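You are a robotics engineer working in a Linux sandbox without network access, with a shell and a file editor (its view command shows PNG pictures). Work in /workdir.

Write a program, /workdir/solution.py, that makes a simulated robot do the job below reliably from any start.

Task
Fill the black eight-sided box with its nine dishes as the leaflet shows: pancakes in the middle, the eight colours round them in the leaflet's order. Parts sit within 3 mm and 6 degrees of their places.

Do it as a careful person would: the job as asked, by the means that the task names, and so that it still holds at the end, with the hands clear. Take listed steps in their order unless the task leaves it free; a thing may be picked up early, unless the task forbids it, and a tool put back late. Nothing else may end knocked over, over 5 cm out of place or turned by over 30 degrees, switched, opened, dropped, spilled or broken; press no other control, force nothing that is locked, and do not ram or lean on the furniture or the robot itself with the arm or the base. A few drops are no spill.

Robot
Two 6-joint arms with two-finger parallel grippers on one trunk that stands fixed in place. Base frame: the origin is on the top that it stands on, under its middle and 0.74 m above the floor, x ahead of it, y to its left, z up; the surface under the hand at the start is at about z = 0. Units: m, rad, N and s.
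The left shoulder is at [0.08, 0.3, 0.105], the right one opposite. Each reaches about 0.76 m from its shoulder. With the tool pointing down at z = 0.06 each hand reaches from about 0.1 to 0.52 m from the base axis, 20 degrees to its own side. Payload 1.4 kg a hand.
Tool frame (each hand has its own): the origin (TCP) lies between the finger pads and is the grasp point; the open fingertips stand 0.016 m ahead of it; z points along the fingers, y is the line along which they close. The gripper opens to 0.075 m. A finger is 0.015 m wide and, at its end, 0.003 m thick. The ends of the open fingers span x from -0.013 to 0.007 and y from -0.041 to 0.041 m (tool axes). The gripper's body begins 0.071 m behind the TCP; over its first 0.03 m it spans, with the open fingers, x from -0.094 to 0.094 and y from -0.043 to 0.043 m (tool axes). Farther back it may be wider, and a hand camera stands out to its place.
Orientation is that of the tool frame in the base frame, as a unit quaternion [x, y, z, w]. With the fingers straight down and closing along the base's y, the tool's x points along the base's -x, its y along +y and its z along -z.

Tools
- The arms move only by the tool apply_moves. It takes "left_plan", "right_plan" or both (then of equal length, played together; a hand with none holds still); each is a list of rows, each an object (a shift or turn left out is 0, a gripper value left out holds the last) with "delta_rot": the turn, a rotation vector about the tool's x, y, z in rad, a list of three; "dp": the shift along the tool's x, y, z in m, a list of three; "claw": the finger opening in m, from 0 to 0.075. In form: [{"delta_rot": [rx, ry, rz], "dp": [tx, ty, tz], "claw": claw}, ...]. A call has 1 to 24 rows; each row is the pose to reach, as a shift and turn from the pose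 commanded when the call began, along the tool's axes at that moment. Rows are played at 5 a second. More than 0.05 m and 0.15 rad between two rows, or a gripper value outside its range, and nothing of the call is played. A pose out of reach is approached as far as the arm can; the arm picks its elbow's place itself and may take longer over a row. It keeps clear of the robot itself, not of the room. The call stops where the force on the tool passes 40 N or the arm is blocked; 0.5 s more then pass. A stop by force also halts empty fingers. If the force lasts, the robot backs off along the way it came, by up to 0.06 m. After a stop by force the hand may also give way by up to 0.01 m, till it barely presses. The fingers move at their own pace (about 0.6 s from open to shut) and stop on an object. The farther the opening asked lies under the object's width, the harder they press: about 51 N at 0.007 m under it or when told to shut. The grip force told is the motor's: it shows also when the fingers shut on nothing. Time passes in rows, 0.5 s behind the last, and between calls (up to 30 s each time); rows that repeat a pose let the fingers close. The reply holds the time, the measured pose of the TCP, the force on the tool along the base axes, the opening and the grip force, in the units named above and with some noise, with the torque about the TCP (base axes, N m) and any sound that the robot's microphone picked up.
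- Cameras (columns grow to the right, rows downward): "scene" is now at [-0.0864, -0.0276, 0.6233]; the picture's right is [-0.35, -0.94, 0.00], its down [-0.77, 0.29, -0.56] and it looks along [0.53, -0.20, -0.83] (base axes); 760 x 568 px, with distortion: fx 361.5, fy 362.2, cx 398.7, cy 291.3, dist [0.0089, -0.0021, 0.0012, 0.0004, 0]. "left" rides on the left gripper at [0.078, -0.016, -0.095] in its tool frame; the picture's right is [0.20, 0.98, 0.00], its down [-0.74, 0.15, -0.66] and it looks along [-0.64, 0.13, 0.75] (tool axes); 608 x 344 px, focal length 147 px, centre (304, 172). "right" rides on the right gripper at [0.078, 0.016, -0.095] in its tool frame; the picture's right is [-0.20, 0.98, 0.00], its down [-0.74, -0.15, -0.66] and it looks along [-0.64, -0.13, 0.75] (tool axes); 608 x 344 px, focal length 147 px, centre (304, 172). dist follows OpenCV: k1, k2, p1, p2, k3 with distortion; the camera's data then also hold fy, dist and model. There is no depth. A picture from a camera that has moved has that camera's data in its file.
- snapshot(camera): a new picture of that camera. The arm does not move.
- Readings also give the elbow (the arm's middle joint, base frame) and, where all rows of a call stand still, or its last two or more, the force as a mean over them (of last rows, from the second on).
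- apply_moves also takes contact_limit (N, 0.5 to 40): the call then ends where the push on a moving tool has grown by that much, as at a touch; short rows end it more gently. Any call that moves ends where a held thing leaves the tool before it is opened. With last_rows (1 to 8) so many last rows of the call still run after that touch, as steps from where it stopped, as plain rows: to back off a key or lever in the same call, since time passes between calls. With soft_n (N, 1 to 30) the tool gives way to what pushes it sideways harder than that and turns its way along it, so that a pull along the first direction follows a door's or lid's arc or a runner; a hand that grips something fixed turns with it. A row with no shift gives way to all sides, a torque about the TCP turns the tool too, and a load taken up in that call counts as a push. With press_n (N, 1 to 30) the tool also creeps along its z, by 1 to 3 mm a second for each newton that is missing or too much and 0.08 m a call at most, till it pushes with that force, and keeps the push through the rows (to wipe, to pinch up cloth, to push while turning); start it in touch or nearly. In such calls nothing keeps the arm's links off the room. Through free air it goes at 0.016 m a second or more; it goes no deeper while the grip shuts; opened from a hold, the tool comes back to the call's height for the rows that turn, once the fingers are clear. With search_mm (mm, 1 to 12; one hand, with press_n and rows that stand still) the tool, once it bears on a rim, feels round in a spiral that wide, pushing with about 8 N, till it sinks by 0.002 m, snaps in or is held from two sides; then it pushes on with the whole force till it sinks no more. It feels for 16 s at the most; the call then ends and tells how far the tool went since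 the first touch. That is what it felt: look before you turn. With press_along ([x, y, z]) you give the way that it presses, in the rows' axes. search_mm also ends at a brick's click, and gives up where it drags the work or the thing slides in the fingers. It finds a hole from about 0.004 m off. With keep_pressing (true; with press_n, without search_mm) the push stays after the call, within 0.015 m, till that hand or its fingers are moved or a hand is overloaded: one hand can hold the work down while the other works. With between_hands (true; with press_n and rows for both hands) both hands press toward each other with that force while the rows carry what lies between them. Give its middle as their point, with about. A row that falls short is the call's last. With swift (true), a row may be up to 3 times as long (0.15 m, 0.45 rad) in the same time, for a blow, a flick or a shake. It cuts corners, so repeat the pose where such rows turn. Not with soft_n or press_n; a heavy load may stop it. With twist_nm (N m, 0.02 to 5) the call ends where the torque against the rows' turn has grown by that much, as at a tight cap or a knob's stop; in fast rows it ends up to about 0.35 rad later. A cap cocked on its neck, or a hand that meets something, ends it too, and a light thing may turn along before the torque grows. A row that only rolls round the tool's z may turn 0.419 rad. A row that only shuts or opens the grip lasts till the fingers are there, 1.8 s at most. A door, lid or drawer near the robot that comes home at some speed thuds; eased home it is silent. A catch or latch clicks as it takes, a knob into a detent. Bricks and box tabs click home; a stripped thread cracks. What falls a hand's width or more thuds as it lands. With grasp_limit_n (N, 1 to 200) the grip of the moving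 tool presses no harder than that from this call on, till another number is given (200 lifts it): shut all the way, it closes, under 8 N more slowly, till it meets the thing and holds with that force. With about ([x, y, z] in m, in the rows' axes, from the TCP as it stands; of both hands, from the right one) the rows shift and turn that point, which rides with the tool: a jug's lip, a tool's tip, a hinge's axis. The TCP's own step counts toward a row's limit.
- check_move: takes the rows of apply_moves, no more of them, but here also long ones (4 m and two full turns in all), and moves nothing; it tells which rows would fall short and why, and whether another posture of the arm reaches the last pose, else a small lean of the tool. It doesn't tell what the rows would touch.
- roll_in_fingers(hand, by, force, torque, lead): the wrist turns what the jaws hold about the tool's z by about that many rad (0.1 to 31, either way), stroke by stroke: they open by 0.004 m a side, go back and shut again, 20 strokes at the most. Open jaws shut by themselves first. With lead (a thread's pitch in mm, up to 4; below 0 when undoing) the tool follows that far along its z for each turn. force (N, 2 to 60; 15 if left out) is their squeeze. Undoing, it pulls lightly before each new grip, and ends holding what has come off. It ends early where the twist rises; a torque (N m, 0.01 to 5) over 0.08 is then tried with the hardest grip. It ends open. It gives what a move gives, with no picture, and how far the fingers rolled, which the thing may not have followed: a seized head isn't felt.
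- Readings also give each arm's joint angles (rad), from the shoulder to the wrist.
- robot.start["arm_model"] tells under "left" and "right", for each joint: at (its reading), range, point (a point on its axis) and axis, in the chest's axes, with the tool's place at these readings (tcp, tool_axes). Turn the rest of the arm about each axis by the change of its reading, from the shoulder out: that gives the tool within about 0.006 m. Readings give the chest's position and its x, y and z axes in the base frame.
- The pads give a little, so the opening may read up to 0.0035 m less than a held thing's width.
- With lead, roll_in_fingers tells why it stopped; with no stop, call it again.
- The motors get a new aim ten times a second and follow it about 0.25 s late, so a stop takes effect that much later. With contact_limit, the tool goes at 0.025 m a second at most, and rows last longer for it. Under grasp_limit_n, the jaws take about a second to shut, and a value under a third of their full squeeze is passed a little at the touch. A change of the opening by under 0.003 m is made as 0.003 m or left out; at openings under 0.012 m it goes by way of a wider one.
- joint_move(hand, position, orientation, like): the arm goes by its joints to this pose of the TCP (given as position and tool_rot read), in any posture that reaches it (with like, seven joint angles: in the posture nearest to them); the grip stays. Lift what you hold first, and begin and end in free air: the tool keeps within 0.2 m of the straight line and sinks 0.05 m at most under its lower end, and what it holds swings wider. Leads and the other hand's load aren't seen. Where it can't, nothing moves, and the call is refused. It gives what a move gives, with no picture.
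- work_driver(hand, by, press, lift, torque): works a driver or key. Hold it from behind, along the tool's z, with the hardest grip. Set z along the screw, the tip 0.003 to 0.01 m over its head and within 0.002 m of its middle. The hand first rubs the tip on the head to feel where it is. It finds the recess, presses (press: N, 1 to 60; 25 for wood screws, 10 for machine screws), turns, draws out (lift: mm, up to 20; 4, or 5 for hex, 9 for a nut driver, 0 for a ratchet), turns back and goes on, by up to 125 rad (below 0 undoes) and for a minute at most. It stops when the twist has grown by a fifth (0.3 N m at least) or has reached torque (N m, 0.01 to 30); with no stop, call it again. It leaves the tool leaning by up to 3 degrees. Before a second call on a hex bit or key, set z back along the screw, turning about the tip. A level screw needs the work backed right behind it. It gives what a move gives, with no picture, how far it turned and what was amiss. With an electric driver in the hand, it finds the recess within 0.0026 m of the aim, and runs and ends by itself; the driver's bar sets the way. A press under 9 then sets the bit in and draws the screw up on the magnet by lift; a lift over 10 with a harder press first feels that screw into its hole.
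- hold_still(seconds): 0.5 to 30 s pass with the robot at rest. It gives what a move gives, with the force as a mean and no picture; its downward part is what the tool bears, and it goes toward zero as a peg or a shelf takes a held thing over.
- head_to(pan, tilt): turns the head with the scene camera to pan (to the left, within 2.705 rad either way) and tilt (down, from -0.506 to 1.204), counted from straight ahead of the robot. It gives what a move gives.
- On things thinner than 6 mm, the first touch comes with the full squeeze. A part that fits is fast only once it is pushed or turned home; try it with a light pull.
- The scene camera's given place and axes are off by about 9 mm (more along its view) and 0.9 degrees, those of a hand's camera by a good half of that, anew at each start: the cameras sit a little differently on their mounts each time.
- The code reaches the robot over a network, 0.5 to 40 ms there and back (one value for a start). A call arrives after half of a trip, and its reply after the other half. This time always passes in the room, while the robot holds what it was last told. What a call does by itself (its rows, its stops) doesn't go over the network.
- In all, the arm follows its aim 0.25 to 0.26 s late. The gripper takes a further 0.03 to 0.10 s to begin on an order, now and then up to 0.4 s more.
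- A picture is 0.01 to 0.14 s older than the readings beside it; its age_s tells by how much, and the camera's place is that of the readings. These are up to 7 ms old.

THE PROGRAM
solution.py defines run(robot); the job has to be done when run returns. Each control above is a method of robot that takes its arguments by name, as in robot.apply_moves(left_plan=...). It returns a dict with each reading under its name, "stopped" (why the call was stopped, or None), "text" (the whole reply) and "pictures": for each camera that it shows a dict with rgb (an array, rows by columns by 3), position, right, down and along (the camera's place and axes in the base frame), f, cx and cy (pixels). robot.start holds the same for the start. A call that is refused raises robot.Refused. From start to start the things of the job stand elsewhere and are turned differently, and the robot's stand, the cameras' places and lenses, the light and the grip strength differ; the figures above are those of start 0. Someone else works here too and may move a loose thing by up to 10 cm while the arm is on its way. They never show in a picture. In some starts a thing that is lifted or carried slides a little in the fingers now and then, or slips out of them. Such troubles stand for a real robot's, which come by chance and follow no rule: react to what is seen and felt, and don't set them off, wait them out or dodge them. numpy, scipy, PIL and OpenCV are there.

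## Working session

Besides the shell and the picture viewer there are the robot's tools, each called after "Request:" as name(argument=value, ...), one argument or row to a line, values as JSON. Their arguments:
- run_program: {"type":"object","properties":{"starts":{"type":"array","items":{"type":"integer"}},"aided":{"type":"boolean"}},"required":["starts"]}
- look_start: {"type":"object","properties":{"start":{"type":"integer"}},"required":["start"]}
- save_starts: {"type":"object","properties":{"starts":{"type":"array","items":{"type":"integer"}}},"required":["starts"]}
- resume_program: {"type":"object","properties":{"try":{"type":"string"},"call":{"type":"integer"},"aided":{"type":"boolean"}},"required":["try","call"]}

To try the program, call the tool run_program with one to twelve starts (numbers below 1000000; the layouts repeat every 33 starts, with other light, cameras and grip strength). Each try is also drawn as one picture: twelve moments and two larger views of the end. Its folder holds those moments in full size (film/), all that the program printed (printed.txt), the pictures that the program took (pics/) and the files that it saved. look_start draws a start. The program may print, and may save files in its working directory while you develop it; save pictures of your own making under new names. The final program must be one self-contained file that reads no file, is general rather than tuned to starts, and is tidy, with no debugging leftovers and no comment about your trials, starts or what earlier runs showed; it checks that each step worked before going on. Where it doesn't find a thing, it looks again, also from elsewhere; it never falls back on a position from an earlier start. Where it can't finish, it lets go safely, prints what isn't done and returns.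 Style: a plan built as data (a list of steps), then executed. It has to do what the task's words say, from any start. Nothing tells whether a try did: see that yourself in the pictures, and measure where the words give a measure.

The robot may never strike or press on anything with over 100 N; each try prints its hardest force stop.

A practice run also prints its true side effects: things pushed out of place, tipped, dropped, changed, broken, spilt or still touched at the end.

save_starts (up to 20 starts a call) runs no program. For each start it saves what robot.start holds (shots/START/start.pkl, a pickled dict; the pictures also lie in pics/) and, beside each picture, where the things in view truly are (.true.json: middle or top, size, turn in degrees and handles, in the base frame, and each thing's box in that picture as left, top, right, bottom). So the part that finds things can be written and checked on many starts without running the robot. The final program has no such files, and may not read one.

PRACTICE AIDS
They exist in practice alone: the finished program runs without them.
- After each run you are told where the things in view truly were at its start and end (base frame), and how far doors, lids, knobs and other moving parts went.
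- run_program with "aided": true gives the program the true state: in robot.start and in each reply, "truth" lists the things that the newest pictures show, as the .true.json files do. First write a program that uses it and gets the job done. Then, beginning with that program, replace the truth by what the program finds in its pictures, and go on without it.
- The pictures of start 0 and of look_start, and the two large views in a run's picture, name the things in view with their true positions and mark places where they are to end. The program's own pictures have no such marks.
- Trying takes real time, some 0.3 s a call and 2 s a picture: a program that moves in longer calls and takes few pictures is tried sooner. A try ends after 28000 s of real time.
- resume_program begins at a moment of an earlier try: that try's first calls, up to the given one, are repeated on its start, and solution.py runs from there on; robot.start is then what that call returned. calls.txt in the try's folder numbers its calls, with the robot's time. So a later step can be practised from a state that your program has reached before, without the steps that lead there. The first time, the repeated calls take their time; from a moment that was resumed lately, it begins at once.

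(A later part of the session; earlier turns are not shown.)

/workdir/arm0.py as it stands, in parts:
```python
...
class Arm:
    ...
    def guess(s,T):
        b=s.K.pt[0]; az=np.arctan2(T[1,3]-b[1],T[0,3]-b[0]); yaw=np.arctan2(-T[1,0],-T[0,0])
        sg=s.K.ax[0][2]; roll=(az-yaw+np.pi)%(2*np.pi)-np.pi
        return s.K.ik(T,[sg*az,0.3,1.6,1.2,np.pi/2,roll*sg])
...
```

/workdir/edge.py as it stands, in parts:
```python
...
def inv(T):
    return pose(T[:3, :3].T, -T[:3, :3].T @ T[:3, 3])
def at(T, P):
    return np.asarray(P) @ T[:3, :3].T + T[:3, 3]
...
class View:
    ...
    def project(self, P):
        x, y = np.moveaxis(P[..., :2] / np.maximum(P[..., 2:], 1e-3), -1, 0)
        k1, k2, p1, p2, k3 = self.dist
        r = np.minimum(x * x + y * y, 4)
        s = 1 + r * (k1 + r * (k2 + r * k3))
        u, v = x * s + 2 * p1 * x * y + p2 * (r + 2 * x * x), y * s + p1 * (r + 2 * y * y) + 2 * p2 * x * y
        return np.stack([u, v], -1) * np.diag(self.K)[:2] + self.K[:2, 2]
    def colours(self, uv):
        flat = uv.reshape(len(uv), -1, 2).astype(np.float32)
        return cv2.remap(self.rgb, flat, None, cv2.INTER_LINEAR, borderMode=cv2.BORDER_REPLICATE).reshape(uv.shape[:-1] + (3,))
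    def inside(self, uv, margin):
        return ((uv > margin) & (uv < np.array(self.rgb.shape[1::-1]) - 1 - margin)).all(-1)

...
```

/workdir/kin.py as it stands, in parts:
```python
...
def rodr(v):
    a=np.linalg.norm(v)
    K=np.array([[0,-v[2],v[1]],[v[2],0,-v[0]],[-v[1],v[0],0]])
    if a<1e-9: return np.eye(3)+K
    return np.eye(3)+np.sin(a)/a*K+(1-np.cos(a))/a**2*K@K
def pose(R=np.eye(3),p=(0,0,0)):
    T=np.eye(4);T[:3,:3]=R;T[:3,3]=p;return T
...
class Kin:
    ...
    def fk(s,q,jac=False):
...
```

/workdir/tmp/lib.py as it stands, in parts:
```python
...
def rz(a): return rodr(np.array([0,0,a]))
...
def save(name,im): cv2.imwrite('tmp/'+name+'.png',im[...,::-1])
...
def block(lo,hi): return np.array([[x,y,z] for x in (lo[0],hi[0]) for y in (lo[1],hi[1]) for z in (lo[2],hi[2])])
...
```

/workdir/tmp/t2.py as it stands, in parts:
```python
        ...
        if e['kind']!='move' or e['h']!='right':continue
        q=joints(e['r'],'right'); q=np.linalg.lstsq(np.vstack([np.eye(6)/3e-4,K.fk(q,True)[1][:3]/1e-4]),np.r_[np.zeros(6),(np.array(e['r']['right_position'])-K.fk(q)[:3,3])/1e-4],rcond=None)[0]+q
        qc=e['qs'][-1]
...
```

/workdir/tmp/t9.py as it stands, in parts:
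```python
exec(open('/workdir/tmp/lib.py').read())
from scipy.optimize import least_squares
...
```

```bash
cd /workdir
cat > tmp/t10.py <<'EOF'
exec(open('/workdir/tmp/lib.py').read())
ORDER=['carrot','cucumber','beef','egg yolk','red cabbage','radish','red pepper','black mushroom']
def allthings(i):
    d={}
    for j in ([i,i+33] if i<3 else [i]):
        for c in ['scene','left','right']:
            for t in json.load(open(f'shots/{j}/pics/000_{c}.true.json'))['things']: d[t['name'].replace(' dish','')]=t
    return d
s=pickle.load(open('shots/0/start.pkl','rb'));KK={h:Kin(s,h) for h in ('left','right')}
def grasp(turn,tilt,top): return pose(rz(turn+np.pi/2)@np.diag([-1,1,-1.])@rodr(np.array([0,-tilt,0])),[0,0,top-0.01])@pose(p=[0.002,0,-0.016])
def ik(h,T):
    K=KK[h];b=K.pt[0];az=np.arctan2(T[1,3]-b[1],T[0,3]-b[0]);yaw=np.arctan2(-T[1,0],-T[0,0]);sg=K.ax[0][2]
    roll=(az-yaw+np.pi)%(2*np.pi)-np.pi
    if abs(roll)>2.3: return None
    q=K.ik(T,[sg*az,0.5,1.4,1.2,np.pi/2,roll*sg])
    if np.abs(K.fk(q)-T).max()>1e-4 or q[2]<0.35 or (q<K.rng[:,0]+0.08).any() or (q>K.rng[:,1]-0.08).any(): return None
    return q
def ok(h,T,up): return ik(h,T) is not None and ik(h,pose(p=[0,0,up])@T) is not None
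tot=np.zeros((3,2))
if __name__=='__main__':
  for i in range(33):
    d=allthings(i);b=d['eight-sided lacquer box'];yb=np.radians((b['yaw']+22.5)%45-22.5);line=''
    cost=np.zeros((8,2));bad=[]
    for k,n in enumerate(ORDER+['pancake']):
        if n not in d: line+=' ?';continue
        t=d[n];D=pose(rz(np.radians(t['yaw']+90)),t['centre'][:2]+[0.005]);top=0.047 if k==8 else 0.033
        turns=np.arange(8)*np.pi/4 if k==8 else [0,np.pi]
        G={h:[(tl,g) for tl in (0,8,15) for tu in turns for g in [grasp(tu,np.radians(tl),top)] if ok(h,D@g,0.055)] for h in KK}
        if not G['left'] and not G['right']: bad.append(n)
        for rot in range(8):
            a=yb+(rot-k)*np.pi/4
            C=pose(rz(yb),b['centre'][:2]+[0.01]) if k==8 else pose(rz(a),b['centre'][:2]+[0.01])@pose(p=[0.058,0,0])
            tl=next((tl for tl,g in G['right'] if k==8 or ok('right',C@g,0.05)),None)
            cost[rot]+=[tl is None,tl!=0]
            if rot==0: line+=' %s'%('%2d'%tl if tl is not None else ' r' if G['right'] else 'L%d'%(G['left'][0][0]//7) if G['left'] else 'XX')
    print(i,line,cost[:,0],bad);tot+=[cost[0],cost.min(0),cost.mean(0)]
  print(tot/33)
EOF
export OMP_NUM_THREADS=1; time python3 tmp/t10.py
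cat > tmp/t11.py <<'EOF'
exec(open('/workdir/tmp/lib.py').read())
p,bodies,pics=pickle.load(open('tmp/ba.pkl','rb'))
run='runs/005_start2';L=pickle.load(open(run+'/log.pkl','rb'))
P=[e for e in L if e['kind']=='pic' and e['cam']=='right' and e['tag']=='view']
B=bodies[run][0][1];rows=[]
for k in range(8):
    W=B@pose(rz(k*np.pi/4));best=sorted(range(44),key=lambda i:-(lambda c,uv:(c[0]-.095)/np.linalg.norm(c)**2*View(P[i]['pic']).inside(uv,30)*(uv[1]<200)*(pics[i]['good']>.5))(at(inv(W),pics[i]['C'][:3,3]),View(P[i]['pic']).project(at(inv(pics[i]['C'])@W,[0.095,0,0.015]))))[0]
    v=View(P[best]['pic']);u,z=np.meshgrid(np.linspace(-.04,.04,240),np.linspace(.03,0,90))
    rows.append(v.colours(v.project(at(inv(pics[best]['C'])@W,np.stack([0*u+.095,u,z],-1)))))
save('a',np.clip(np.vstack([np.hstack(rows[:4]),np.hstack(rows[4:])])*1.6,0,255).astype(np.uint8))
EOF
python3 tmp/t11.py
```

```text
0   0  r  0  8  0  r  0  0  8 [2. 2. 3. 3. 3. 2. 1. 2.] []
1   0  r  r 15  0  r  0  0 15 [3. 3. 2. 2. 1. 1. 0. 2.] []
2   0  0  0 L0  r  r  0 15 L0 [4. 4. 3. 4. 3. 3. 4. 5.] []
3   0  r  0  r  0  r  0  0  8 [3. 1. 1. 0. 2. 2. 1. 3.] []
4   0  r  0  r ?  r  0  0  0 [3. 1. 1. 0. 0. 0. 0. 2.] []
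5   0  r  r  8  0  r  0  0 15 [3. 3. 1. 1. 1. 1. 1. 3.] []
6   0  r  r L0  r  r  0 15 15 [5. 4. 2. 2. 2. 2. 2. 4.] []
7   0  r  r  r  0  r  0  0 L0 [5. 3. 2. 2. 2. 3. 4. 5.] []
8   0  r  0 L0  0 L0  0  0 L2 [4. 3. 3. 3. 4. 4. 4. 4.] []
9   0  r  0 L0  0  r  0 15 15 [3. 3. 2. 2. 3. 3. 3. 4.] []
10   0  r  0 L0  0  r  0  0 L1 [4. 2. 2. 2. 4. 4. 2. 4.] []
11   0  r  0  8  0  r  0  0  8 [2. 2. 2. 1. 0. 0. 0. 2.] []
12   0  r  r  8 ?  0  0  0 L0 [3. 3. 2. 3. 3. 2. 2. 3.] []
13   0  r  0 L0  r L0  0 L0 15 [5. 3. 4. 4. 5. 4. 5. 5.] []
14   0  r  r  r  0  r  8  8  8 [4. 2. 1. 1. 2. 3. 3. 4.] []
15   0  r  0 15  r  8  0  0 L0 [3. 2. 2. 3. 3. 2. 2. 3.] []
16   0  r  0  r  0 L0  0  0  0 [3. 2. 3. 2. 1. 1. 2. 3.] []
17   0  r  0 15 ?  r  0  0  0 [2. 0. 0. 0. 1. 3. 3. 4.] []
18   0  r  0 15  0  r  0 15 L0 [3. 4. 4. 4. 4. 3. 3. 4.] []
19   0  r  r  r  0  r  0  0  0 [4. 2. 2. 1. 1. 2. 2. 3.] []
20   0  0  r L0  r  r  r  0 15 [5. 4. 2. 2. 2. 2. 2. 3.] []
21   r  r  0 L0  0  r  0 L0 L0 [6. 5. 3. 3. 5. 5. 6. 6.] []
22   0  0  r L0  r  r  0 L0 15 [5. 4. 2. 3. 3. 3. 3. 4.] []
23   0  r  0  r  0  r  0  0 L0 [4. 2. 2. 1. 3. 3. 3. 5.] []
24   0  r  0  0  0  r  0  0  0 [2. 1. 2. 1. 1. 1. 0. 2.] []
25   0  0  0 15  r  0  0  0 L0 [2. 1. 2. 3. 3. 3. 3. 3.] []
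26   0  r  0  r  0  r  0  0 15 [3. 1. 1. 0. 2. 2. 1. 3.] []
27   0  r  0 L0  r  r  0  0 L0 [5. 3. 3. 3. 5. 4. 4. 5.] []
28   0  r  0 L0  0  r  r 15 L1 [5. 5. 6. 5. 4. 3. 3. 4.] []
29   0  r  0 L0  0  r  0  0  8 [3. 1. 1. 2. 3. 4. 4. 5.] []
30   0 L0  0 L0  0  r  0 L0 15 [4. 4. 3. 3. 5. 5. 4. 4.] []
31   0  r  r  r  0  r  8  0 15 [4. 2. 1. 1. 1. 1. 2. 4.] []
32   0  r  r L0  0  r  0  0 L0 [5. 4. 3. 3. 4. 3. 2. 4.] []
[[3.67 4.67]
 [1.55 2.91]
 [2.73 4.02]]
real	0m20.657s
user	0m20.396s
sys	0m0.092s
```

View /workdir/tmp/a.png

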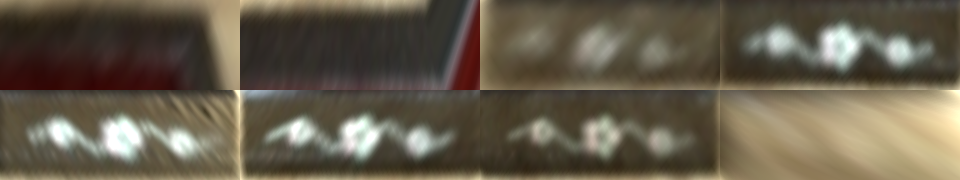

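```bash
mkdir -p /workdir/src && cd /workdir/src && cat > a_base.py <<'EOF'
"""Fill the eight-sided lacquer box with its nine dishes, as the leaflet shows.

The box, the trays, the dishes and the fingers are matched to the pictures as edge models. A Kalman
filter keeps their poses together with the errors of the arms and the cameras. Each dish is held by
its top between two parallel walls and steered into its cell by the hand's camera.
"""
import itertools
from collections import namedtuple
from functools import lru_cache

import cv2
import numpy as np
from scipy.optimize import linear_sum_assignment
from scipy.spatial import ConvexHull, cKDTree
from scipy.spatial.transform import Rotation
from scipy.special import ndtr

# The leaflet's view from above, clockwise from the far side.
RING = ('carrot', 'cucumber', 'beef', 'egg yolk', 'red cabbage', 'radish', 'red pepper', 'black mushroom')
DISHES = RING + ('pancake',)

# Sizes in m.
BOX_OUTER, BOX_INNER, BOX_HUB, BOX_TOP, BOX_FLOOR = 0.095, 0.0872, 0.0294, 0.0283, 0.0097
WEDGE_LENGTH, WEDGE_WIDTH, WEDGE_TOP = 0.0553, 0.0681, 0.0328
CUP_APOTHEM, CUP_TOP = 0.028, 0.0467
DISH_WALL, DISH_FOOT = 0.0033, 0.003
TRAY_LENGTH, TRAY_WIDTH, TRAY_TOP, TRAY_FLOOR = 0.28, 0.21, 0.013, 0.005
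CELL_RADIUS = 0.058
FINGERTIP = np.array([0.002, 0.0, 0.016])


class Trouble(Exception):
    """A step did not work."""


# ---------------------------------------------------------------- poses

def skew(v):
    return np.array([[0, -v[2], v[1]], [v[2], 0, -v[0]], [-v[1], v[0], 0]], float)


def turn(v):
    angle, K = np.linalg.norm(v) + 1e-12, skew(v)
    return np.eye(3) + np.sin(angle) / angle * K + (1 - np.cos(angle)) / angle ** 2 * K @ K


def pose(R=np.eye(3), p=(0, 0, 0)):
    T = np.eye(4)
    T[:3, :3], T[:3, 3] = R, p
    return T


def flat(x=0.0, y=0.0, z=0.0, yaw=0.0):
    return pose(turn([0, 0, yaw]), [x, y, z])


def inv(T):
    return pose(T[:3, :3].T, -T[:3, :3].T @ T[:3, 3])


def at(T, points):
    return np.asarray(points) @ T[:3, :3].T + T[:3, 3]


def nudge(v):
    return pose(turn(v[3:]), v[:3])


def twist(T):
    return np.r_[T[:3, 3], Rotation.from_matrix(T[:3, :3]).as_rotvec()]


def adjoint(T):
    R = T[:3, :3]
    return np.block([[R, skew(T[:3, 3]) @ R], [np.zeros((3, 3)), R]])


def yaw_of(T):
    return np.arctan2(T[1, 0], T[0, 0])


def lean_of(T):
    return np.arccos(np.clip(T[2, 2], -1, 1))


def wrap(angle, period=2 * np.pi):
    return (angle + period / 2) % period - period / 2


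def spread(shift, lean, yaw=None, height=None):
    """Six sizes of a pose error, from mm and degrees."""
    yaw, height = lean if yaw is None else yaw, shift if height is None else height
    return np.r_[np.array([shift, shift, height]) / 1000, np.radians([lean, lean, yaw])]


# ---------------------------------------------------------------- models

class Shape:
    """Edges cut into short pieces, and convex solids that hide what lies behind them.

    An edge's gain tells how much it counts in a fit; those of gain 1 must be found for it to hold.
    """

    def __init__(self, edges, solids, outline=None, top=0.0, period=2 * np.pi, piece=0.004):
        ends, gain = [], []
        for a, b, g in edges:
            points = np.linspace(a, b, max(1, round(np.linalg.norm(np.subtract(b, a)) / piece)) + 1)
            ends += list(zip(points[:-1], points[1:]))
            gain += [g] * (len(points) - 1)
        self.ends, self.gain = np.array(ends), np.array(gain, float)
        planes = [np.unique(ConvexHull(s).equations.round(7), axis=0) for s in solids]
        self.planes = np.array([np.resize(p, (max(map(len, planes)), 4)) for p in planes])
        corners = np.vstack(solids)
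        self.middle = (corners.min(0) + corners.max(0)) / 2
        self.radius = np.linalg.norm(corners - self.middle, axis=1).max()
        self.outline, self.top, self.period = outline, top, period

    def hides(self, T, points):
        """Which points lie behind this shape at the pose T, all in the camera's frame."""
        middle = at(T, self.middle)
        along = points @ middle / np.linalg.norm(points, axis=1)
        near = np.nonzero(middle @ middle - along ** 2 < self.radius ** 2)[0]
        normals = self.planes[..., :3].transpose(1, 0, 2)
        start = (normals @ inv(T)[:3, 3] + self.planes[..., 3].T + 1e-4)[..., None]
        rate = normals @ (points[near] @ T[:3, :3]).T + 1e-12
        enter = np.where(rate < 0, -start / rate, 0).max(0)
        leave = np.where(rate > 0, -start / rate, 1).min(0)
        hidden = np.zeros(len(points), bool)
        hidden[near] = (enter < np.minimum(leave, 1)).any(0)
        return hidden


def octagon(apothem):
    angles = np.radians(22.5 + 45 * np.arange(8))
    return apothem / np.cos(np.pi / 8) * np.c_[np.cos(angles), np.sin(angles)]


def wedge(inset=0.0):
    """A side dish's outline; x points to its long wall."""
    x, slope = WEDGE_LENGTH / 2 - inset, np.tan(np.pi / 8)
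    wide = WEDGE_WIDTH / 2 - inset * (slope + 1 / np.cos(np.pi / 8))
    slim = wide - 2 * x * slope
    return np.array([[x, -wide], [x, wide], [-x, slim], [-x, -slim]])


def oblong(length, width):
    return np.array([[1, -1], [1, 1], [-1, 1], [-1, -1]]) * [length / 2, width / 2]


def level(outline, z):
    return np.c_[outline, np.full(len(outline), z)]


def prism(outline, low, high):
    return np.vstack([level(outline, low), level(outline, high)])


def loop(outline, z, gain):
    corners = level(outline, z)
    return [(a, b, gain) for a, b in zip(corners, np.roll(corners, -1, 0))]


def vessel(outer, inner, foot, floor, top):
    sides = zip(outer, np.roll(outer, -1, 0), np.roll(inner, -1, 0), inner)
    return [prism(np.array(side), foot, top) for side in sides] + [prism(outer, foot, floor)]


def dish_shape(outer, inner, food, top, period):
    edges = loop(outer, top, 1) + loop(inner, top, 1) + loop(outer, DISH_FOOT, 0.5) + loop(inner, food, 0)
    edges += [(a, b, 0.5) for a, b in zip(level(outer, DISH_FOOT), level(outer, top))]
    return Shape(edges, vessel(outer, inner, DISH_FOOT, food, top), outer, top, period)


def box_shape():
    outer, inner, rib = octagon(BOX_OUTER), octagon(BOX_INNER), BOX_FLOOR + 0.0004
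    edges = loop(outer, BOX_TOP, 1) + loop(outer, 0, 0.7) + loop(inner, BOX_TOP, 0.4) + loop(inner, BOX_FLOOR, 0.2)
    for side in (-0.00075, 0.00075):
        edges += loop(octagon(BOX_HUB + side), rib, 0.15)
        for a, b in zip(octagon(BOX_HUB), inner):
            aside = side * np.array([-a[1], a[0]]) / np.linalg.norm(a)
            edges.append((np.r_[a + aside, rib], np.r_[b + aside, rib], 0.15))
    return Shape(edges, vessel(outer, inner, 0, BOX_FLOOR, BOX_TOP), outer, BOX_TOP, np.pi / 4, 0.005)


def tray_shape():
    outer = oblong(TRAY_LENGTH, TRAY_WIDTH)
    sides = loop(outer, TRAY_TOP - 0.002, 1) + loop(outer, 0.001, 1)
    edges = [(0.93 * a + 0.07 * b, 0.07 * a + 0.93 * b, gain) for a, b, gain in sides]
    solids = vessel(outer, oblong(TRAY_LENGTH - 0.014, TRAY_WIDTH - 0.014), 0.001, TRAY_FLOOR, TRAY_TOP - 0.002)
    return Shape(edges, solids, outer, TRAY_TOP, np.pi, 0.007)


@lru_cache(maxsize=None)
def hand_shape(width):
    """Both fingers at this opening, and the gripper's body, in the tool's frame."""
    corners = dict(tip=(7.0, 0, 16), toe=(-3.4, 0, 16), far=(-20.4, 0.8, -0.5), farther=(-51.5, 2.6, -37),
                   root=(8.2, 3.5, -60.9), nail=(7.0, 2.9, 16), knee=(7.3, 7.6, -11), heel=(7.5, 25.1, -53.1),
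                   waist=(7.4, 1.3, -11), flank=(-29.4, 1.4, -11), toe_back=(-3.4, 2, 16), flank_back=(-29.4, 3.4, -11),
                   root_back=(7.6, 25.1, -60.9), rear=(-65, 3.5, -60.9), rear_back=(-65, 12, -60.9))
    lines = ('tip toe', 'toe far', 'far farther', 'tip root', 'tip nail', 'nail knee', 'knee heel')
    parts = ('tip toe far nail knee waist flank toe_back flank_back',
             'knee waist flank flank_back farther heel root root_back rear rear_back')
    edges, solids = [], [prism(oblong(0.1, 0.15) - [0.042, 0], -0.2, -0.061)]
    for side in (1, -1):
        place = {name: (np.array(p) / 1000 + [0, width / 2, 0]) * [1, side, 1] for name, p in corners.items()}
        edges += [(place[a], place[b], 0.5 if b == 'root' else 1) for a, b in map(str.split, lines)]
        solids += [np.array([place[name] for name in part.split()]) for part in parts]
    return Shape(edges, solids, piece=0.003)


BOX, TRAY = box_shape(), tray_shape()
WEDGE = dish_shape(wedge(), wedge(DISH_WALL), 0.024, WEDGE_TOP, 2 * np.pi)
CUP = dish_shape(octagon(CUP_APOTHEM), octagon(CUP_APOTHEM - DISH_WALL), 0.035, CUP_TOP, np.pi / 4)


def outside(outline, points):
    """How far points lie outside a convex outline; below zero inside it."""
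    run = np.roll(outline, -1, 0) - outline
    normals = run @ [[0, -1], [1, 0]] / np.linalg.norm(run, axis=1)[:, None]
    return (points @ normals.T - (normals * outline).sum(1)).max(-1)


def footprint(outline, T, z=0.0):
    return at(T, level(outline, z))[:, :2]


def gap(a, b):
    """The room between two convex outlines; below zero where they overlap."""
    def beyond(own, other):
        run = np.roll(own, -1, 0) - own
        normals = run @ [[0, -1], [1, 0]] / (np.linalg.norm(run, axis=1)[:, None] + 1e-12)
        reach, mine = other @ normals.T, own @ normals.T
        return np.maximum(reach.min(0) - mine.max(0), mine.min(0) - reach.max(0)).max()
    return max(beyond(a, b), beyond(b, a))


EOF
cat > b_vision.py <<'EOF'
# ---------------------------------------------------------------- pictures

class View:
    """One picture and its lens."""

    def __init__(self, picture):
        self.rgb = cv2.GaussianBlur(np.asarray(picture['rgb'], np.float32), (0, 0), 0.5)
        self.focal = np.array([picture['f'], picture.get('fy', picture['f'])])
        self.centre = np.array([picture['cx'], picture['cy']]) - 0.5
        self.dist = np.array(picture.get('dist', np.zeros(5)), float)
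        axes = np.array([picture['right'], picture['down'], picture['along']]).T
        self.told = pose(Rotation.from_matrix(axes).as_matrix(), picture['position'])

    def project(self, points):
        x, y = np.moveaxis(points[..., :2] / np.maximum(points[..., 2:], 1e-3), -1, 0)
        k1, k2, p1, p2, k3 = self.dist
        r = np.minimum(x * x + y * y, 4)
        scale = 1 + r * (k1 + r * (k2 + r * k3))
        u = x * scale + 2 * p1 * x * y + p2 * (r + 2 * x * x)
        v = y * scale + 2 * p2 * x * y + p1 * (r + 2 * y * y)
        return np.stack([u, v], -1) * self.focal + self.centre

    def shows(self, points):
        uv = self.project(points)
        return ((uv > 4) & (uv < np.array(self.rgb.shape[1::-1]) - 5)).all(-1) & (points[..., 2] > 0.03)

    def colours(self, uv):
        where = uv.reshape(len(uv), -1, 2).astype(np.float32)
        rgb = cv2.remap(self.rgb, where, None, cv2.INTER_LINEAR, borderMode=cv2.BORDER_REPLICATE)
        return rgb.reshape(uv.shape[:-1] + (3,))


class Edges:
    """The visible edge pieces of the first of some bodies (shape, pose in the camera's frame).

    A short cut across a piece is explained as blurred steps of unknown height, one for each model
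    edge that it meets. So thin rims and close neighbours do not pull an edge aside.
    """
    STEP, HALF, BLUR = 0.75, 6, 1.0

    def __init__(self, view, bodies):
        self.view, self.pose = view, bodies[0][1]
        ends = np.vstack([at(T, shape.ends) for shape, T in bodies])
        gain = np.zeros(len(ends))
        gain[:len(bodies[0][0].gain)] = bodies[0][0].gain
        points = ends.mean(1)
        uv = view.project(points)
        own = uv[gain > 0]
        keep = np.nonzero(view.shows(points) & ((uv > own.min(0) - 9) & (uv < own.max(0) + 9)).all(1))[0]
        for shape, T in bodies:
            keep = keep[~shape.hides(T, points[keep])]
        uv, gain = view.project(ends[keep]), gain[keep]
        middle, run = uv.mean(1), uv[:, 1] - uv[:, 0]
        size = np.linalg.norm(run, axis=1) + 1e-9
        tangent = run / size[:, None]
        used = (gain > 0) & (size > 0.7)
        self.points, self.gain, self.size = points[keep][used], gain[used], size[used]
        self.length = self.size[self.gain == 1].sum()
        if used.sum() < 28:
            self.length = 0.0
            return
        self.middle, self.normal = middle[used], tangent[used] @ [[0, 1], [-1, 0]]
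        self.taps = run[used][:, None] * np.array([-0.33, 0, 0.33])[:, None]

        near = cKDTree(middle).query(self.middle, k=28)[1]
        offsets = uv[near] - self.middle[:, None, None]
        a, b = ((offsets * axis[:, None, None]).sum(-1) for axis in (tangent[used], self.normal))
        meets = a[..., 0] * a[..., 1] < 0
        where = b[..., 0] + (b[..., 1] - b[..., 0]) * a[..., 0] / np.where(meets, a[..., 0] - a[..., 1], 1)
        where = np.where(meets & (np.abs(where) < 6), where, 99)
        first = np.argsort(np.abs(where), axis=1)[:, :5]
        near, where = np.take_along_axis(near, first, 1), np.take_along_axis(where, first, 1)
        slant = np.maximum(np.abs((tangent[near] * tangent[used][:, None]).sum(-1)), 0.3)
        x = (self.across()[:, None] - where[:, None]) * slant[:, None] / self.BLUR
        self.steps = ndtr(x) - ndtr(x).mean(1, keepdims=True)
        moving = (gain[near] > 0) & (slant > 0.9)
        self.slopes = np.exp(-x * x / 2) / (np.sqrt(2 * np.pi) * self.BLUR) * moving[:, None]
        back = self.steps.transpose(0, 2, 1)
        self.heights = np.linalg.solve(back @ self.steps + 0.01 * np.eye(5), back)

    def across(self, extra=0):
        return self.STEP * np.arange(-self.HALF - extra, self.HALF + extra + 1)

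    def cuts(self, extra=0):
        line = self.across(extra)[:, None, None] * self.normal[:, None, None]
        return self.view.colours(self.middle[:, None, None] + self.taps[:, None] + line).mean(2)

    def rates(self):
        """Pixels across each piece per shift and turn of the body, in the body's axes."""
        P, n = self.points, self.normal * self.view.focal
        push = np.c_[n, -(n * P[:, :2]).sum(1) / P[:, 2]] / P[:, 2:] @ self.pose[:3, :3]
        return np.c_[push, np.cross(at(inv(self.pose), P), push)]

    def matches(self, reach):
        """How well each piece matches when it is slid across its edge, step by step."""
        y = np.lib.stride_tricks.sliding_window_view(self.cuts(int(reach / self.STEP)), 2 * self.HALF + 1, axis=1)
        y = (y - y.mean(-1, keepdims=True)).reshape(len(y), -1, y.shape[-1])
        explained = (y @ (self.steps @ self.heights) * y).sum(-1).reshape(len(y), -1, 3).sum(-1)
        whole = (y * y).sum(-1).reshape(len(y), -1, 3).sum(-1)
        return explained / (whole + 1500 + 4 * (whole - explained))

    def slide(self, reach):
        """Shifts and weights from the best move of the whole body within the picture."""
        match = self.matches(1.42 * reach)
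        grid = np.arange(-reach, reach + 0.01, 1.0)
        shifts = self.normal @ np.stack(np.meshgrid(grid, grid)).reshape(2, -1)
        index = np.clip(np.round(shifts / self.STEP).astype(int) + match.shape[1] // 2, 0, match.shape[1] - 1)
        score = (self.gain * np.minimum(self.size, 5)) @ np.take_along_axis(match, index, 1)
        return shifts[:, score.argmax()], 0.1 * self.gain

    def peaks(self, reach):
        """Shifts and weights from each piece's own best match."""
        match = self.matches(reach)
        shifts = self.STEP * (np.arange(match.shape[1]) - match.shape[1] // 2)
        best = (match * (1 - 0.3 * (shifts / reach) ** 2)).argmax(1)
        return shifts[best], match[np.arange(len(match)), best] * self.gain * np.minimum(self.size / 4, 1)

    def fine(self):
        """Shifts to a fraction of a pixel, their weights, and the share of the main edges found."""
        y = self.cuts()
        y -= y.mean(1, keepdims=True)
        height = self.heights @ y
        rest = y - self.steps @ height
        change = -self.slopes @ height
        change -= change.mean(1, keepdims=True)
        change -= self.steps @ (self.heights @ change)
        power = (change * change).sum((1, 2)) + 1e-6
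        shifts = np.clip((change * rest).sum((1, 2)) / power, -1.5, 1.5)
        noise = 4 + ((rest - change * shifts[:, None, None]) ** 2).sum(2).mean(1)
        sureness = 1 / (0.15 ** 2 + 2 * noise / power)
        found = (np.abs(shifts) < 0.7) & (sureness > 3) & (self.gain == 1)
        return shifts, 0.25 * sureness * self.gain * np.minimum(self.size / 4, 1), self.size[found].sum() / self.length


Fit = namedtuple('Fit', 'pose rest information quality length')


def fit_from(view, shape, start, guess, doubt, others, riders):
    """Fit a shape's pose in the camera's frame from one starting pose."""
    T, prior = start, np.linalg.inv(doubt)
    stages, stage = None, 0
    while stages is None or stage < len(stages):
        edges = Edges(view, [(shape, T)] + others + [(s, T @ own) for s, own in riders])
        if edges.length < 25:
            return Fit(T, None, None, 0.0, 0.0)
        J = edges.rates()
        if stages is None:
            reach = min(30.0, 3 * np.sqrt((J @ doubt * J).sum(1).mean()) + 1)
            stages = [('slide', reach)] * int(reach > 3) + [('peaks', r) for r in (8, 5, 3.5, 2.3) if r < max(reach, 3)]
            stages += [('fine', 0.8)] * 3
        kind, reach = stages[stage]
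        shifts, weights, *quality = edges.fine() if kind == 'fine' else getattr(edges, kind)(reach)
        step, off = np.zeros(6), twist(inv(guess) @ T)
        for _ in range(5):
            trusted = weights / (1 + ((shifts - J @ step) / (0.5 * reach)) ** 2)
            information, pull = (J.T * trusted) @ J, J.T @ (trusted * shifts)
            step = np.linalg.solve(information + prior, pull - prior @ off)
        T, stage = T @ nudge(step), stage + 1
    information += np.diag(spread(100, 60) ** -2.0)
    return Fit(T, np.linalg.solve(information, pull) - step, information, quality[0], edges.length)


def fit(view, shape, guess, doubt, others=(), riders=(), tries=1):
    """The best of some fits that start from poses within the doubt (a covariance) about the guess."""
    def beside(other, T):
        a, b = at(guess, shape.middle), at(T, other.middle)
        da, db = np.linalg.norm(a), np.linalg.norm(b)
        widths = np.arcsin(np.minimum([shape.radius / da, other.radius / db], 1)).sum()
        return np.arccos(np.clip(a @ b / da / db, -1, 1)) < widths + 0.05
    others = [body for body in others if beside(*body)]
    starts = np.random.default_rng(0).standard_normal((tries, 6)) @ np.linalg.cholesky(doubt).T
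    starts[0] = 0
    best = None
    for start in starts:
        found = fit_from(view, shape, guess @ nudge(start), guess, doubt, others, riders)
        if best is None or found.quality > best.quality:
            best = found
        if best.quality > 0.85:
            break
    return best


def sightings(view, camera, shape, most):
    """Places on the table where a picture, redrawn as from above, looks most like this shape."""
    is_dish = shape in (WEDGE, CUP)
    cell, z = (0.0015, TRAY_FLOOR) if is_dish else (0.003, 0.0)
    x, y = np.meshgrid(np.arange(0.02, 0.62, cell), np.arange(-0.75, 0.4, cell), indexing='ij')
    points = at(inv(camera), np.stack([x, y, np.full_like(x, z + shape.top)], -1))
    shown = view.shows(points) & (np.linalg.norm(points, axis=-1) < 0.0032 * view.focal[0])
    rgb = np.log(view.colours(view.project(points)) + 12)
    light = rgb[..., 1]
    grid = cell * np.arange(-int(shape.radius / cell) - 6, int(shape.radius / cell) + 7)
    grid = np.stack(np.meshgrid(grid, grid, indexing='ij'), -1)
    if is_dish:
        green = cv2.GaussianBlur(rgb[..., 1] - rgb[..., 0], (0, 0), 0.7)
        ridge = light - cv2.morphologyEx(light, cv2.MORPH_OPEN, np.ones((7, 7), np.uint8))
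        feature = np.minimum(ridge, 0.3) * np.clip((green - np.median(green[shown]) - 0.08) / 0.12, 0, 1) * shown
    else:
        feature = np.clip(light - np.percentile(light[shown], 65), -0.9, -0.3)
    best, yaws = np.full(x.shape, -np.inf), np.zeros(x.shape)
    for yaw in np.arange(0, shape.period, 0.13 if is_dish else 0.06):
        d = outside(footprint(shape.outline, flat(yaw=yaw)), grid)
        if is_dish:
            kernel = np.exp(-((d + DISH_WALL / 2) / 0.0025) ** 2)
        else:
            inner, outer = np.exp(-((d + 0.005) / 0.005) ** 2), np.exp(-((d - 0.008) / 0.005) ** 2)
            kernel = outer / outer.sum() - inner / inner.sum()
        score = cv2.filter2D(feature.astype(np.float32), -1, (kernel / np.abs(kernel).sum()).astype(np.float32))
        yaws[score > best] = yaw
        best = np.maximum(best, score)
    best[~shown] = 0
    places = []
    for _ in range(most):
        i = np.unravel_index(best.argmax(), best.shape)
        if best[i] < 0.04:
            break
        places.append(flat(x[i], y[i], z, yaws[i]))
        best[np.hypot(x - x[i], y - y[i]) < 0.015] = 0
    return places


def food_colour(view, shape, T, others):
    """The log colour of a dish's food against that of its rim, or None where little of it shows."""
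    grid = np.mgrid[-0.03:0.03:0.002, -0.03:0.03:0.002].reshape(2, -1).T
    food = level(grid[outside(shape.outline, grid) < -0.007], shape.top - 0.008)
    rim = level(shape.ends[shape.gain == 1].mean(1)[:, :2], shape.top)
    rim[:, :2] *= 1 - ((outside(shape.outline, rim[:, :2]) + DISH_WALL / 2) / np.linalg.norm(rim[:, :2], axis=1))[:, None]
    colours = []
    for points in (at(T, food), at(T, rim)):
        points = points[view.shows(points)]
        for other, where in [(shape, T)] + list(others):
            points = points[~other.hides(where, points)]
        if len(points) < 25:
            return None
        colours.append(np.log(np.median(view.colours(view.project(points)), axis=0) + 8))
    return colours[0] - colours[1]


EOF
cd /workdir && cat > tmp/new.py <<'EOF'
import sys,os,pickle,json,time,glob; os.chdir('/workdir')
for f in sorted(glob.glob('src/[a-y]_*.py')): exec(compile(open(f).read(),f,'exec'))
np.set_printoptions(precision=2,suppress=True,linewidth=220)
def allthings(i):
    d={}
    for j in ([i,i+33] if i<3 else [i]):
        for c in ['scene','left','right']:
            for t in json.load(open(f'shots/{j}/pics/000_{c}.true.json'))['things']: d[t['name'].replace(' dish','') if t['name'].endswith(' dish') else t['name']]=t
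    return d
def save(name,im): cv2.imwrite('tmp/'+name+'.png',im[...,::-1])
def draw(view,bodies,scale=3,crop=None,gain=1.2):
    im=cv2.resize(np.clip(view.rgb*gain,0,255).astype(np.uint8),None,fx=scale,fy=scale,interpolation=cv2.INTER_CUBIC)
    for i in range(len(bodies)):
        E=Edges(view,[bodies[i]]+bodies[:i]+bodies[i+1:])
        if E.length:
            for m in E.middle[E.gain>=.5]: cv2.circle(im,tuple(np.round(((m+.5)*scale-.5)*16).astype(int)),12,(255,0,255),-1,cv2.LINE_AA,4)
    if crop: im=im[crop[1]*scale:crop[3]*scale,crop[0]*scale:crop[2]*scale]
    return im
EOF
cat > tmp/t12.py <<'EOF'
exec(open('/workdir/tmp/new.py').read())
rows=[];cols={}
for i in range(0,36):
    s=pickle.load(open(f'shots/{i}/start.pkl','rb'));v=View(s['pictures']['scene']);d=allthings(i);line='%d '%i;t0=time.time()
    for shape,names,most in [(BOX,['eight-sided lacquer box'],3),(TRAY,['tray of five dishes','tray of four dishes'],4),(WEDGE,RING,16),(CUP,['pancake'],4)]:
        line+='| '
        for T in sightings(v,v.told,shape,most):
            f=fit(v,shape,inv(v.told)@T,np.diag(spread(3,1,5,4)**2),tries=2)
            W=v.told@f.pose
            hit=[n for n in names if n in d and np.hypot(*(W[:2,3]-d[n]['centre'][:2]))<0.03 and abs(wrap(yaw_of(W)-np.radians(d[n]['yaw']+90),shape.period))<0.15]
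            line+=('*' if hit else '')+'%d '%(f.quality*100)
            if hit and shape in (WEDGE,CUP) and f.quality>.6:
                c=food_colour(v,shape,f.pose,[])
                if c is not None: cols.setdefault(hit[0],[]).append(c)
    if i<36: print(line,'%.1f'%(time.time()-t0))
for n,c in cols.items(): print(n,len(c),np.mean(c,0),np.std(c,0))
pickle.dump(cols,open('tmp/cols.pkl','wb'))
EOF
export OMP_NUM_THREADS=1; python3 tmp/t12.py
```

```text
0 | *83 31 31 | *71 *35 *67 *76 | *100 *88 32 *77 30 *97 33 *100 38 38 38 32 35 34 31 72 | 44 *80 32 49  3.4
1 | *74 53 54 | *95 61 64 *54 | *58 *60 *47 40 40 37 48 *75 58 69 36 40 30 27 31 *87 | 46 36 28 31  3.7
2 | *92 30 *92 | *73 *60 *96 *42 | *98 *100 31 30 35 *30 30 37 34 22 23 31 *100 *96 *40 27 | 30 23 27 29  3.6
3 | *90 29 28 | *61 *69 *88 *53 | *49 *49 *97 40 30 *98 24 *88 *100 32 69 41 24 *82 27 28 | 31 *82 35 32  3.6
4 | *98 34 39 | *90 *45 *90 *90 | *100 *100 *100 44 43 40 74 41 34 42 *89 17 30 32 39 39 | 43 *81 37 40  3.6
5 | *90 *89 32 | *75 *54 57 *54 | *96 *100 *83 37 *95 43 74 38 46 21 26 31 20 36 24 31 | *82 36 43 39  4.0
6 | *81 *83 33 | *76 *63 *66 *83 | *96 *100 *96 *97 45 38 43 69 39 *84 45 26 29 23 *97 28 | 41 43 *74 35  3.6
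7 | *63 41 43 | *53 28 31 35 | *58 *62 39 38 36 35 67 30 26 33 23 27 42 23 *98 44 | 53 38 35 44  3.9
8 | *95 *94 37 | *72 *80 *63 51 | *100 *100 40 45 *79 35 34 37 44 75 23 33 35 28 42 *99 | 35 35 24 34  3.4
9 | *83 *83 27 | *74 *61 *65 *63 | *99 *96 35 *78 35 *87 *98 40 45 70 32 40 46 20 19 19 | 37 37 37 *81  4.2
10 | *96 39 42 | *93 *95 *60 *53 | *99 *75 41 35 30 *69 27 66 28 48 27 23 24 35 22 47 | 29 27 30 35  3.5
11 | *91 *91 *40 | *95 *95 *95 *57 | *82 *100 48 32 39 67 *97 34 42 29 17 *93 *75 30 20 20 | 29 36 24 41  3.3
12 | *90 *87 24 | *92 *53 *92 *92 | *63 *89 40 31 68 38 *73 37 36 *93 67 *96 33 35 34 28 | 20 32 29 24  3.2
13 | *93 *76 45 | *88 *90 66 *82 | *98 *95 *71 38 45 *97 45 37 33 53 44 *82 16 33 53 *79 | 47 44 43 48  3.3
14 | *90 41 *37 | *84 *90 *74 57 | *98 *99 58 45 45 *84 42 46 36 41 39 33 22 31 *96 38 | 31 31 38 41  3.4
15 | *96 *94 32 | *92 *93 *90 *60 | *97 *97 *95 37 38 38 70 *98 40 48 22 71 33 19 50 24 | 33 33 32 33  3.1
16 | *94 *94 36 | *86 *90 *88 *35 | *100 *100 *70 39 33 37 73 43 *99 34 32 30 44 73 *79 *84 | 27 33 44 30  3.9
17 | *98 44 38 | *82 *51 *92 *86 | *100 *98 *81 46 43 72 54 46 47 53 31 35 33 44 70 *98 | 31 32 59 35  3.2
18 | *95 37 34 | *58 38 *90 42 | *91 *63 29 33 70 36 *96 74 31 *14 32 62 30 30 27 *78 | 24 28 32 45  3.4
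19 | *91 *91 35 | *74 *79 44 *77 | *98 *98 35 38 *95 36 *89 42 72 32 *63 40 38 51 67 34 | 36 42 45 *88  3.3
20 | *94 *94 35 | *94 *71 *94 *63 | *98 *98 43 92 41 56 43 42 39 32 36 *99 40 26 18 50 | 40 47 47 *83  3.1
21 | *83 *83 28 | *69 *52 *62 *59 | *97 *82 *93 31 *93 *100 38 40 40 *89 *39 35 50 37 *84 52 | 46 *78 35 39  3.5
22 | *90 32 21 | *75 *78 *61 *90 | *98 *95 39 43 *100 21 *97 51 52 45 18 27 34 *45 39 34 | 53 *85 44 32  3.2
23 | *99 42 45 | *95 *94 *62 *95 | *98 *93 *98 48 42 49 34 65 49 35 36 28 32 29 34 *93 | 36 31 33 42  3.1
24 | *98 42 31 | *94 *49 *94 *82 | *100 *87 44 34 28 68 *98 32 *99 29 30 34 42 24 *80 36 | 38 35 28 30  3.4
25 | *95 36 37 | *82 *60 *84 *62 | *98 *86 *94 39 42 38 34 *80 45 *32 31 32 6 32 27 *84 | 31 29 20 27  3.2
26 | *98 *98 36 | *94 *94 *82 *80 | *100 *100 44 32 34 30 *95 35 *39 34 40 36 30 *86 35 46 | 44 34 35 51  3.1
27 | *84 *83 29 | *86 *73 *86 *54 | *95 *98 75 45 43 37 *95 35 43 30 51 53 43 32 *72 36 | 35 23 40 43  3.3
28 | *90 *90 42 | *95 *53 *95 *95 | *95 *43 *94 43 *60 37 67 26 43 39 43 40 *97 19 21 35 | 36 30 32 41  3.1
29 | *92 27 *92 | *93 *69 *73 *93 | *100 *100 *90 42 36 69 35 46 76 42 *100 31 68 35 20 31 | 37 39 32 34  3.2
30 | *89 *89 26 | *69 *89 54 *67 | *96 34 42 *100 *82 44 *95 *75 41 39 36 19 28 41 20 23 | 39 *87 34 50  3.2
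31 | *96 42 37 | *90 *84 *93 *91 | *85 *100 *95 49 45 44 73 34 43 41 35 34 33 49 38 20 | 45 42 37 43  3.2
32 | 71 45 41 | *95 *95 57 *71 | *98 *61 40 45 36 46 35 41 22 77 37 34 22 44 *85 51 | 40 35 35 35  3.3
33 | *81 *81 29 | *78 *82 *59 *56 | *96 *98 32 32 48 *94 49 *74 *97 36 28 47 17 24 28 24 | 37 *86 42 45  3.5
34 | *95 *45 36 | *95 *95 *66 *67 | *99 *97 *90 37 27 69 31 25 24 *99 38 *54 26 33 *83 12 | 34 *62 30 26  3.1
35 | *91 *91 *87 | *71 *94 *71 *52 | *97 *97 *97 36 66 47 38 *97 32 42 *100 34 35 36 30 *80 | 37 43 33 41  3.3
black mushroom 33 [-1.14 -1.21 -1.17] [0.16 0.18 0.19]
cucumber 35 [-0.43 -0.23 -0.73] [0.08 0.07 0.09]
red cabbage 18 [-0.62 -1.07 -0.45] [0.1  0.12 0.1 ]
carrot 20 [ 0.08 -0.46 -1.03] [0.06 0.07 0.09]
egg yolk 30 [ 0.21  0.01 -1.3 ] [0.06 0.06 0.07]
pancake 13 [ 0.03 -0.09 -0.21] [0.05 0.06 0.07]
red pepper 4 [-0.11 -1.19 -1.23] [0.06 0.06 0.07]
radish 11 [0.26 0.2  0.24] [0.03 0.04 0.04]
beef 8 [-0.46 -0.85 -1.05] [0.05 0.05 0.06]
```

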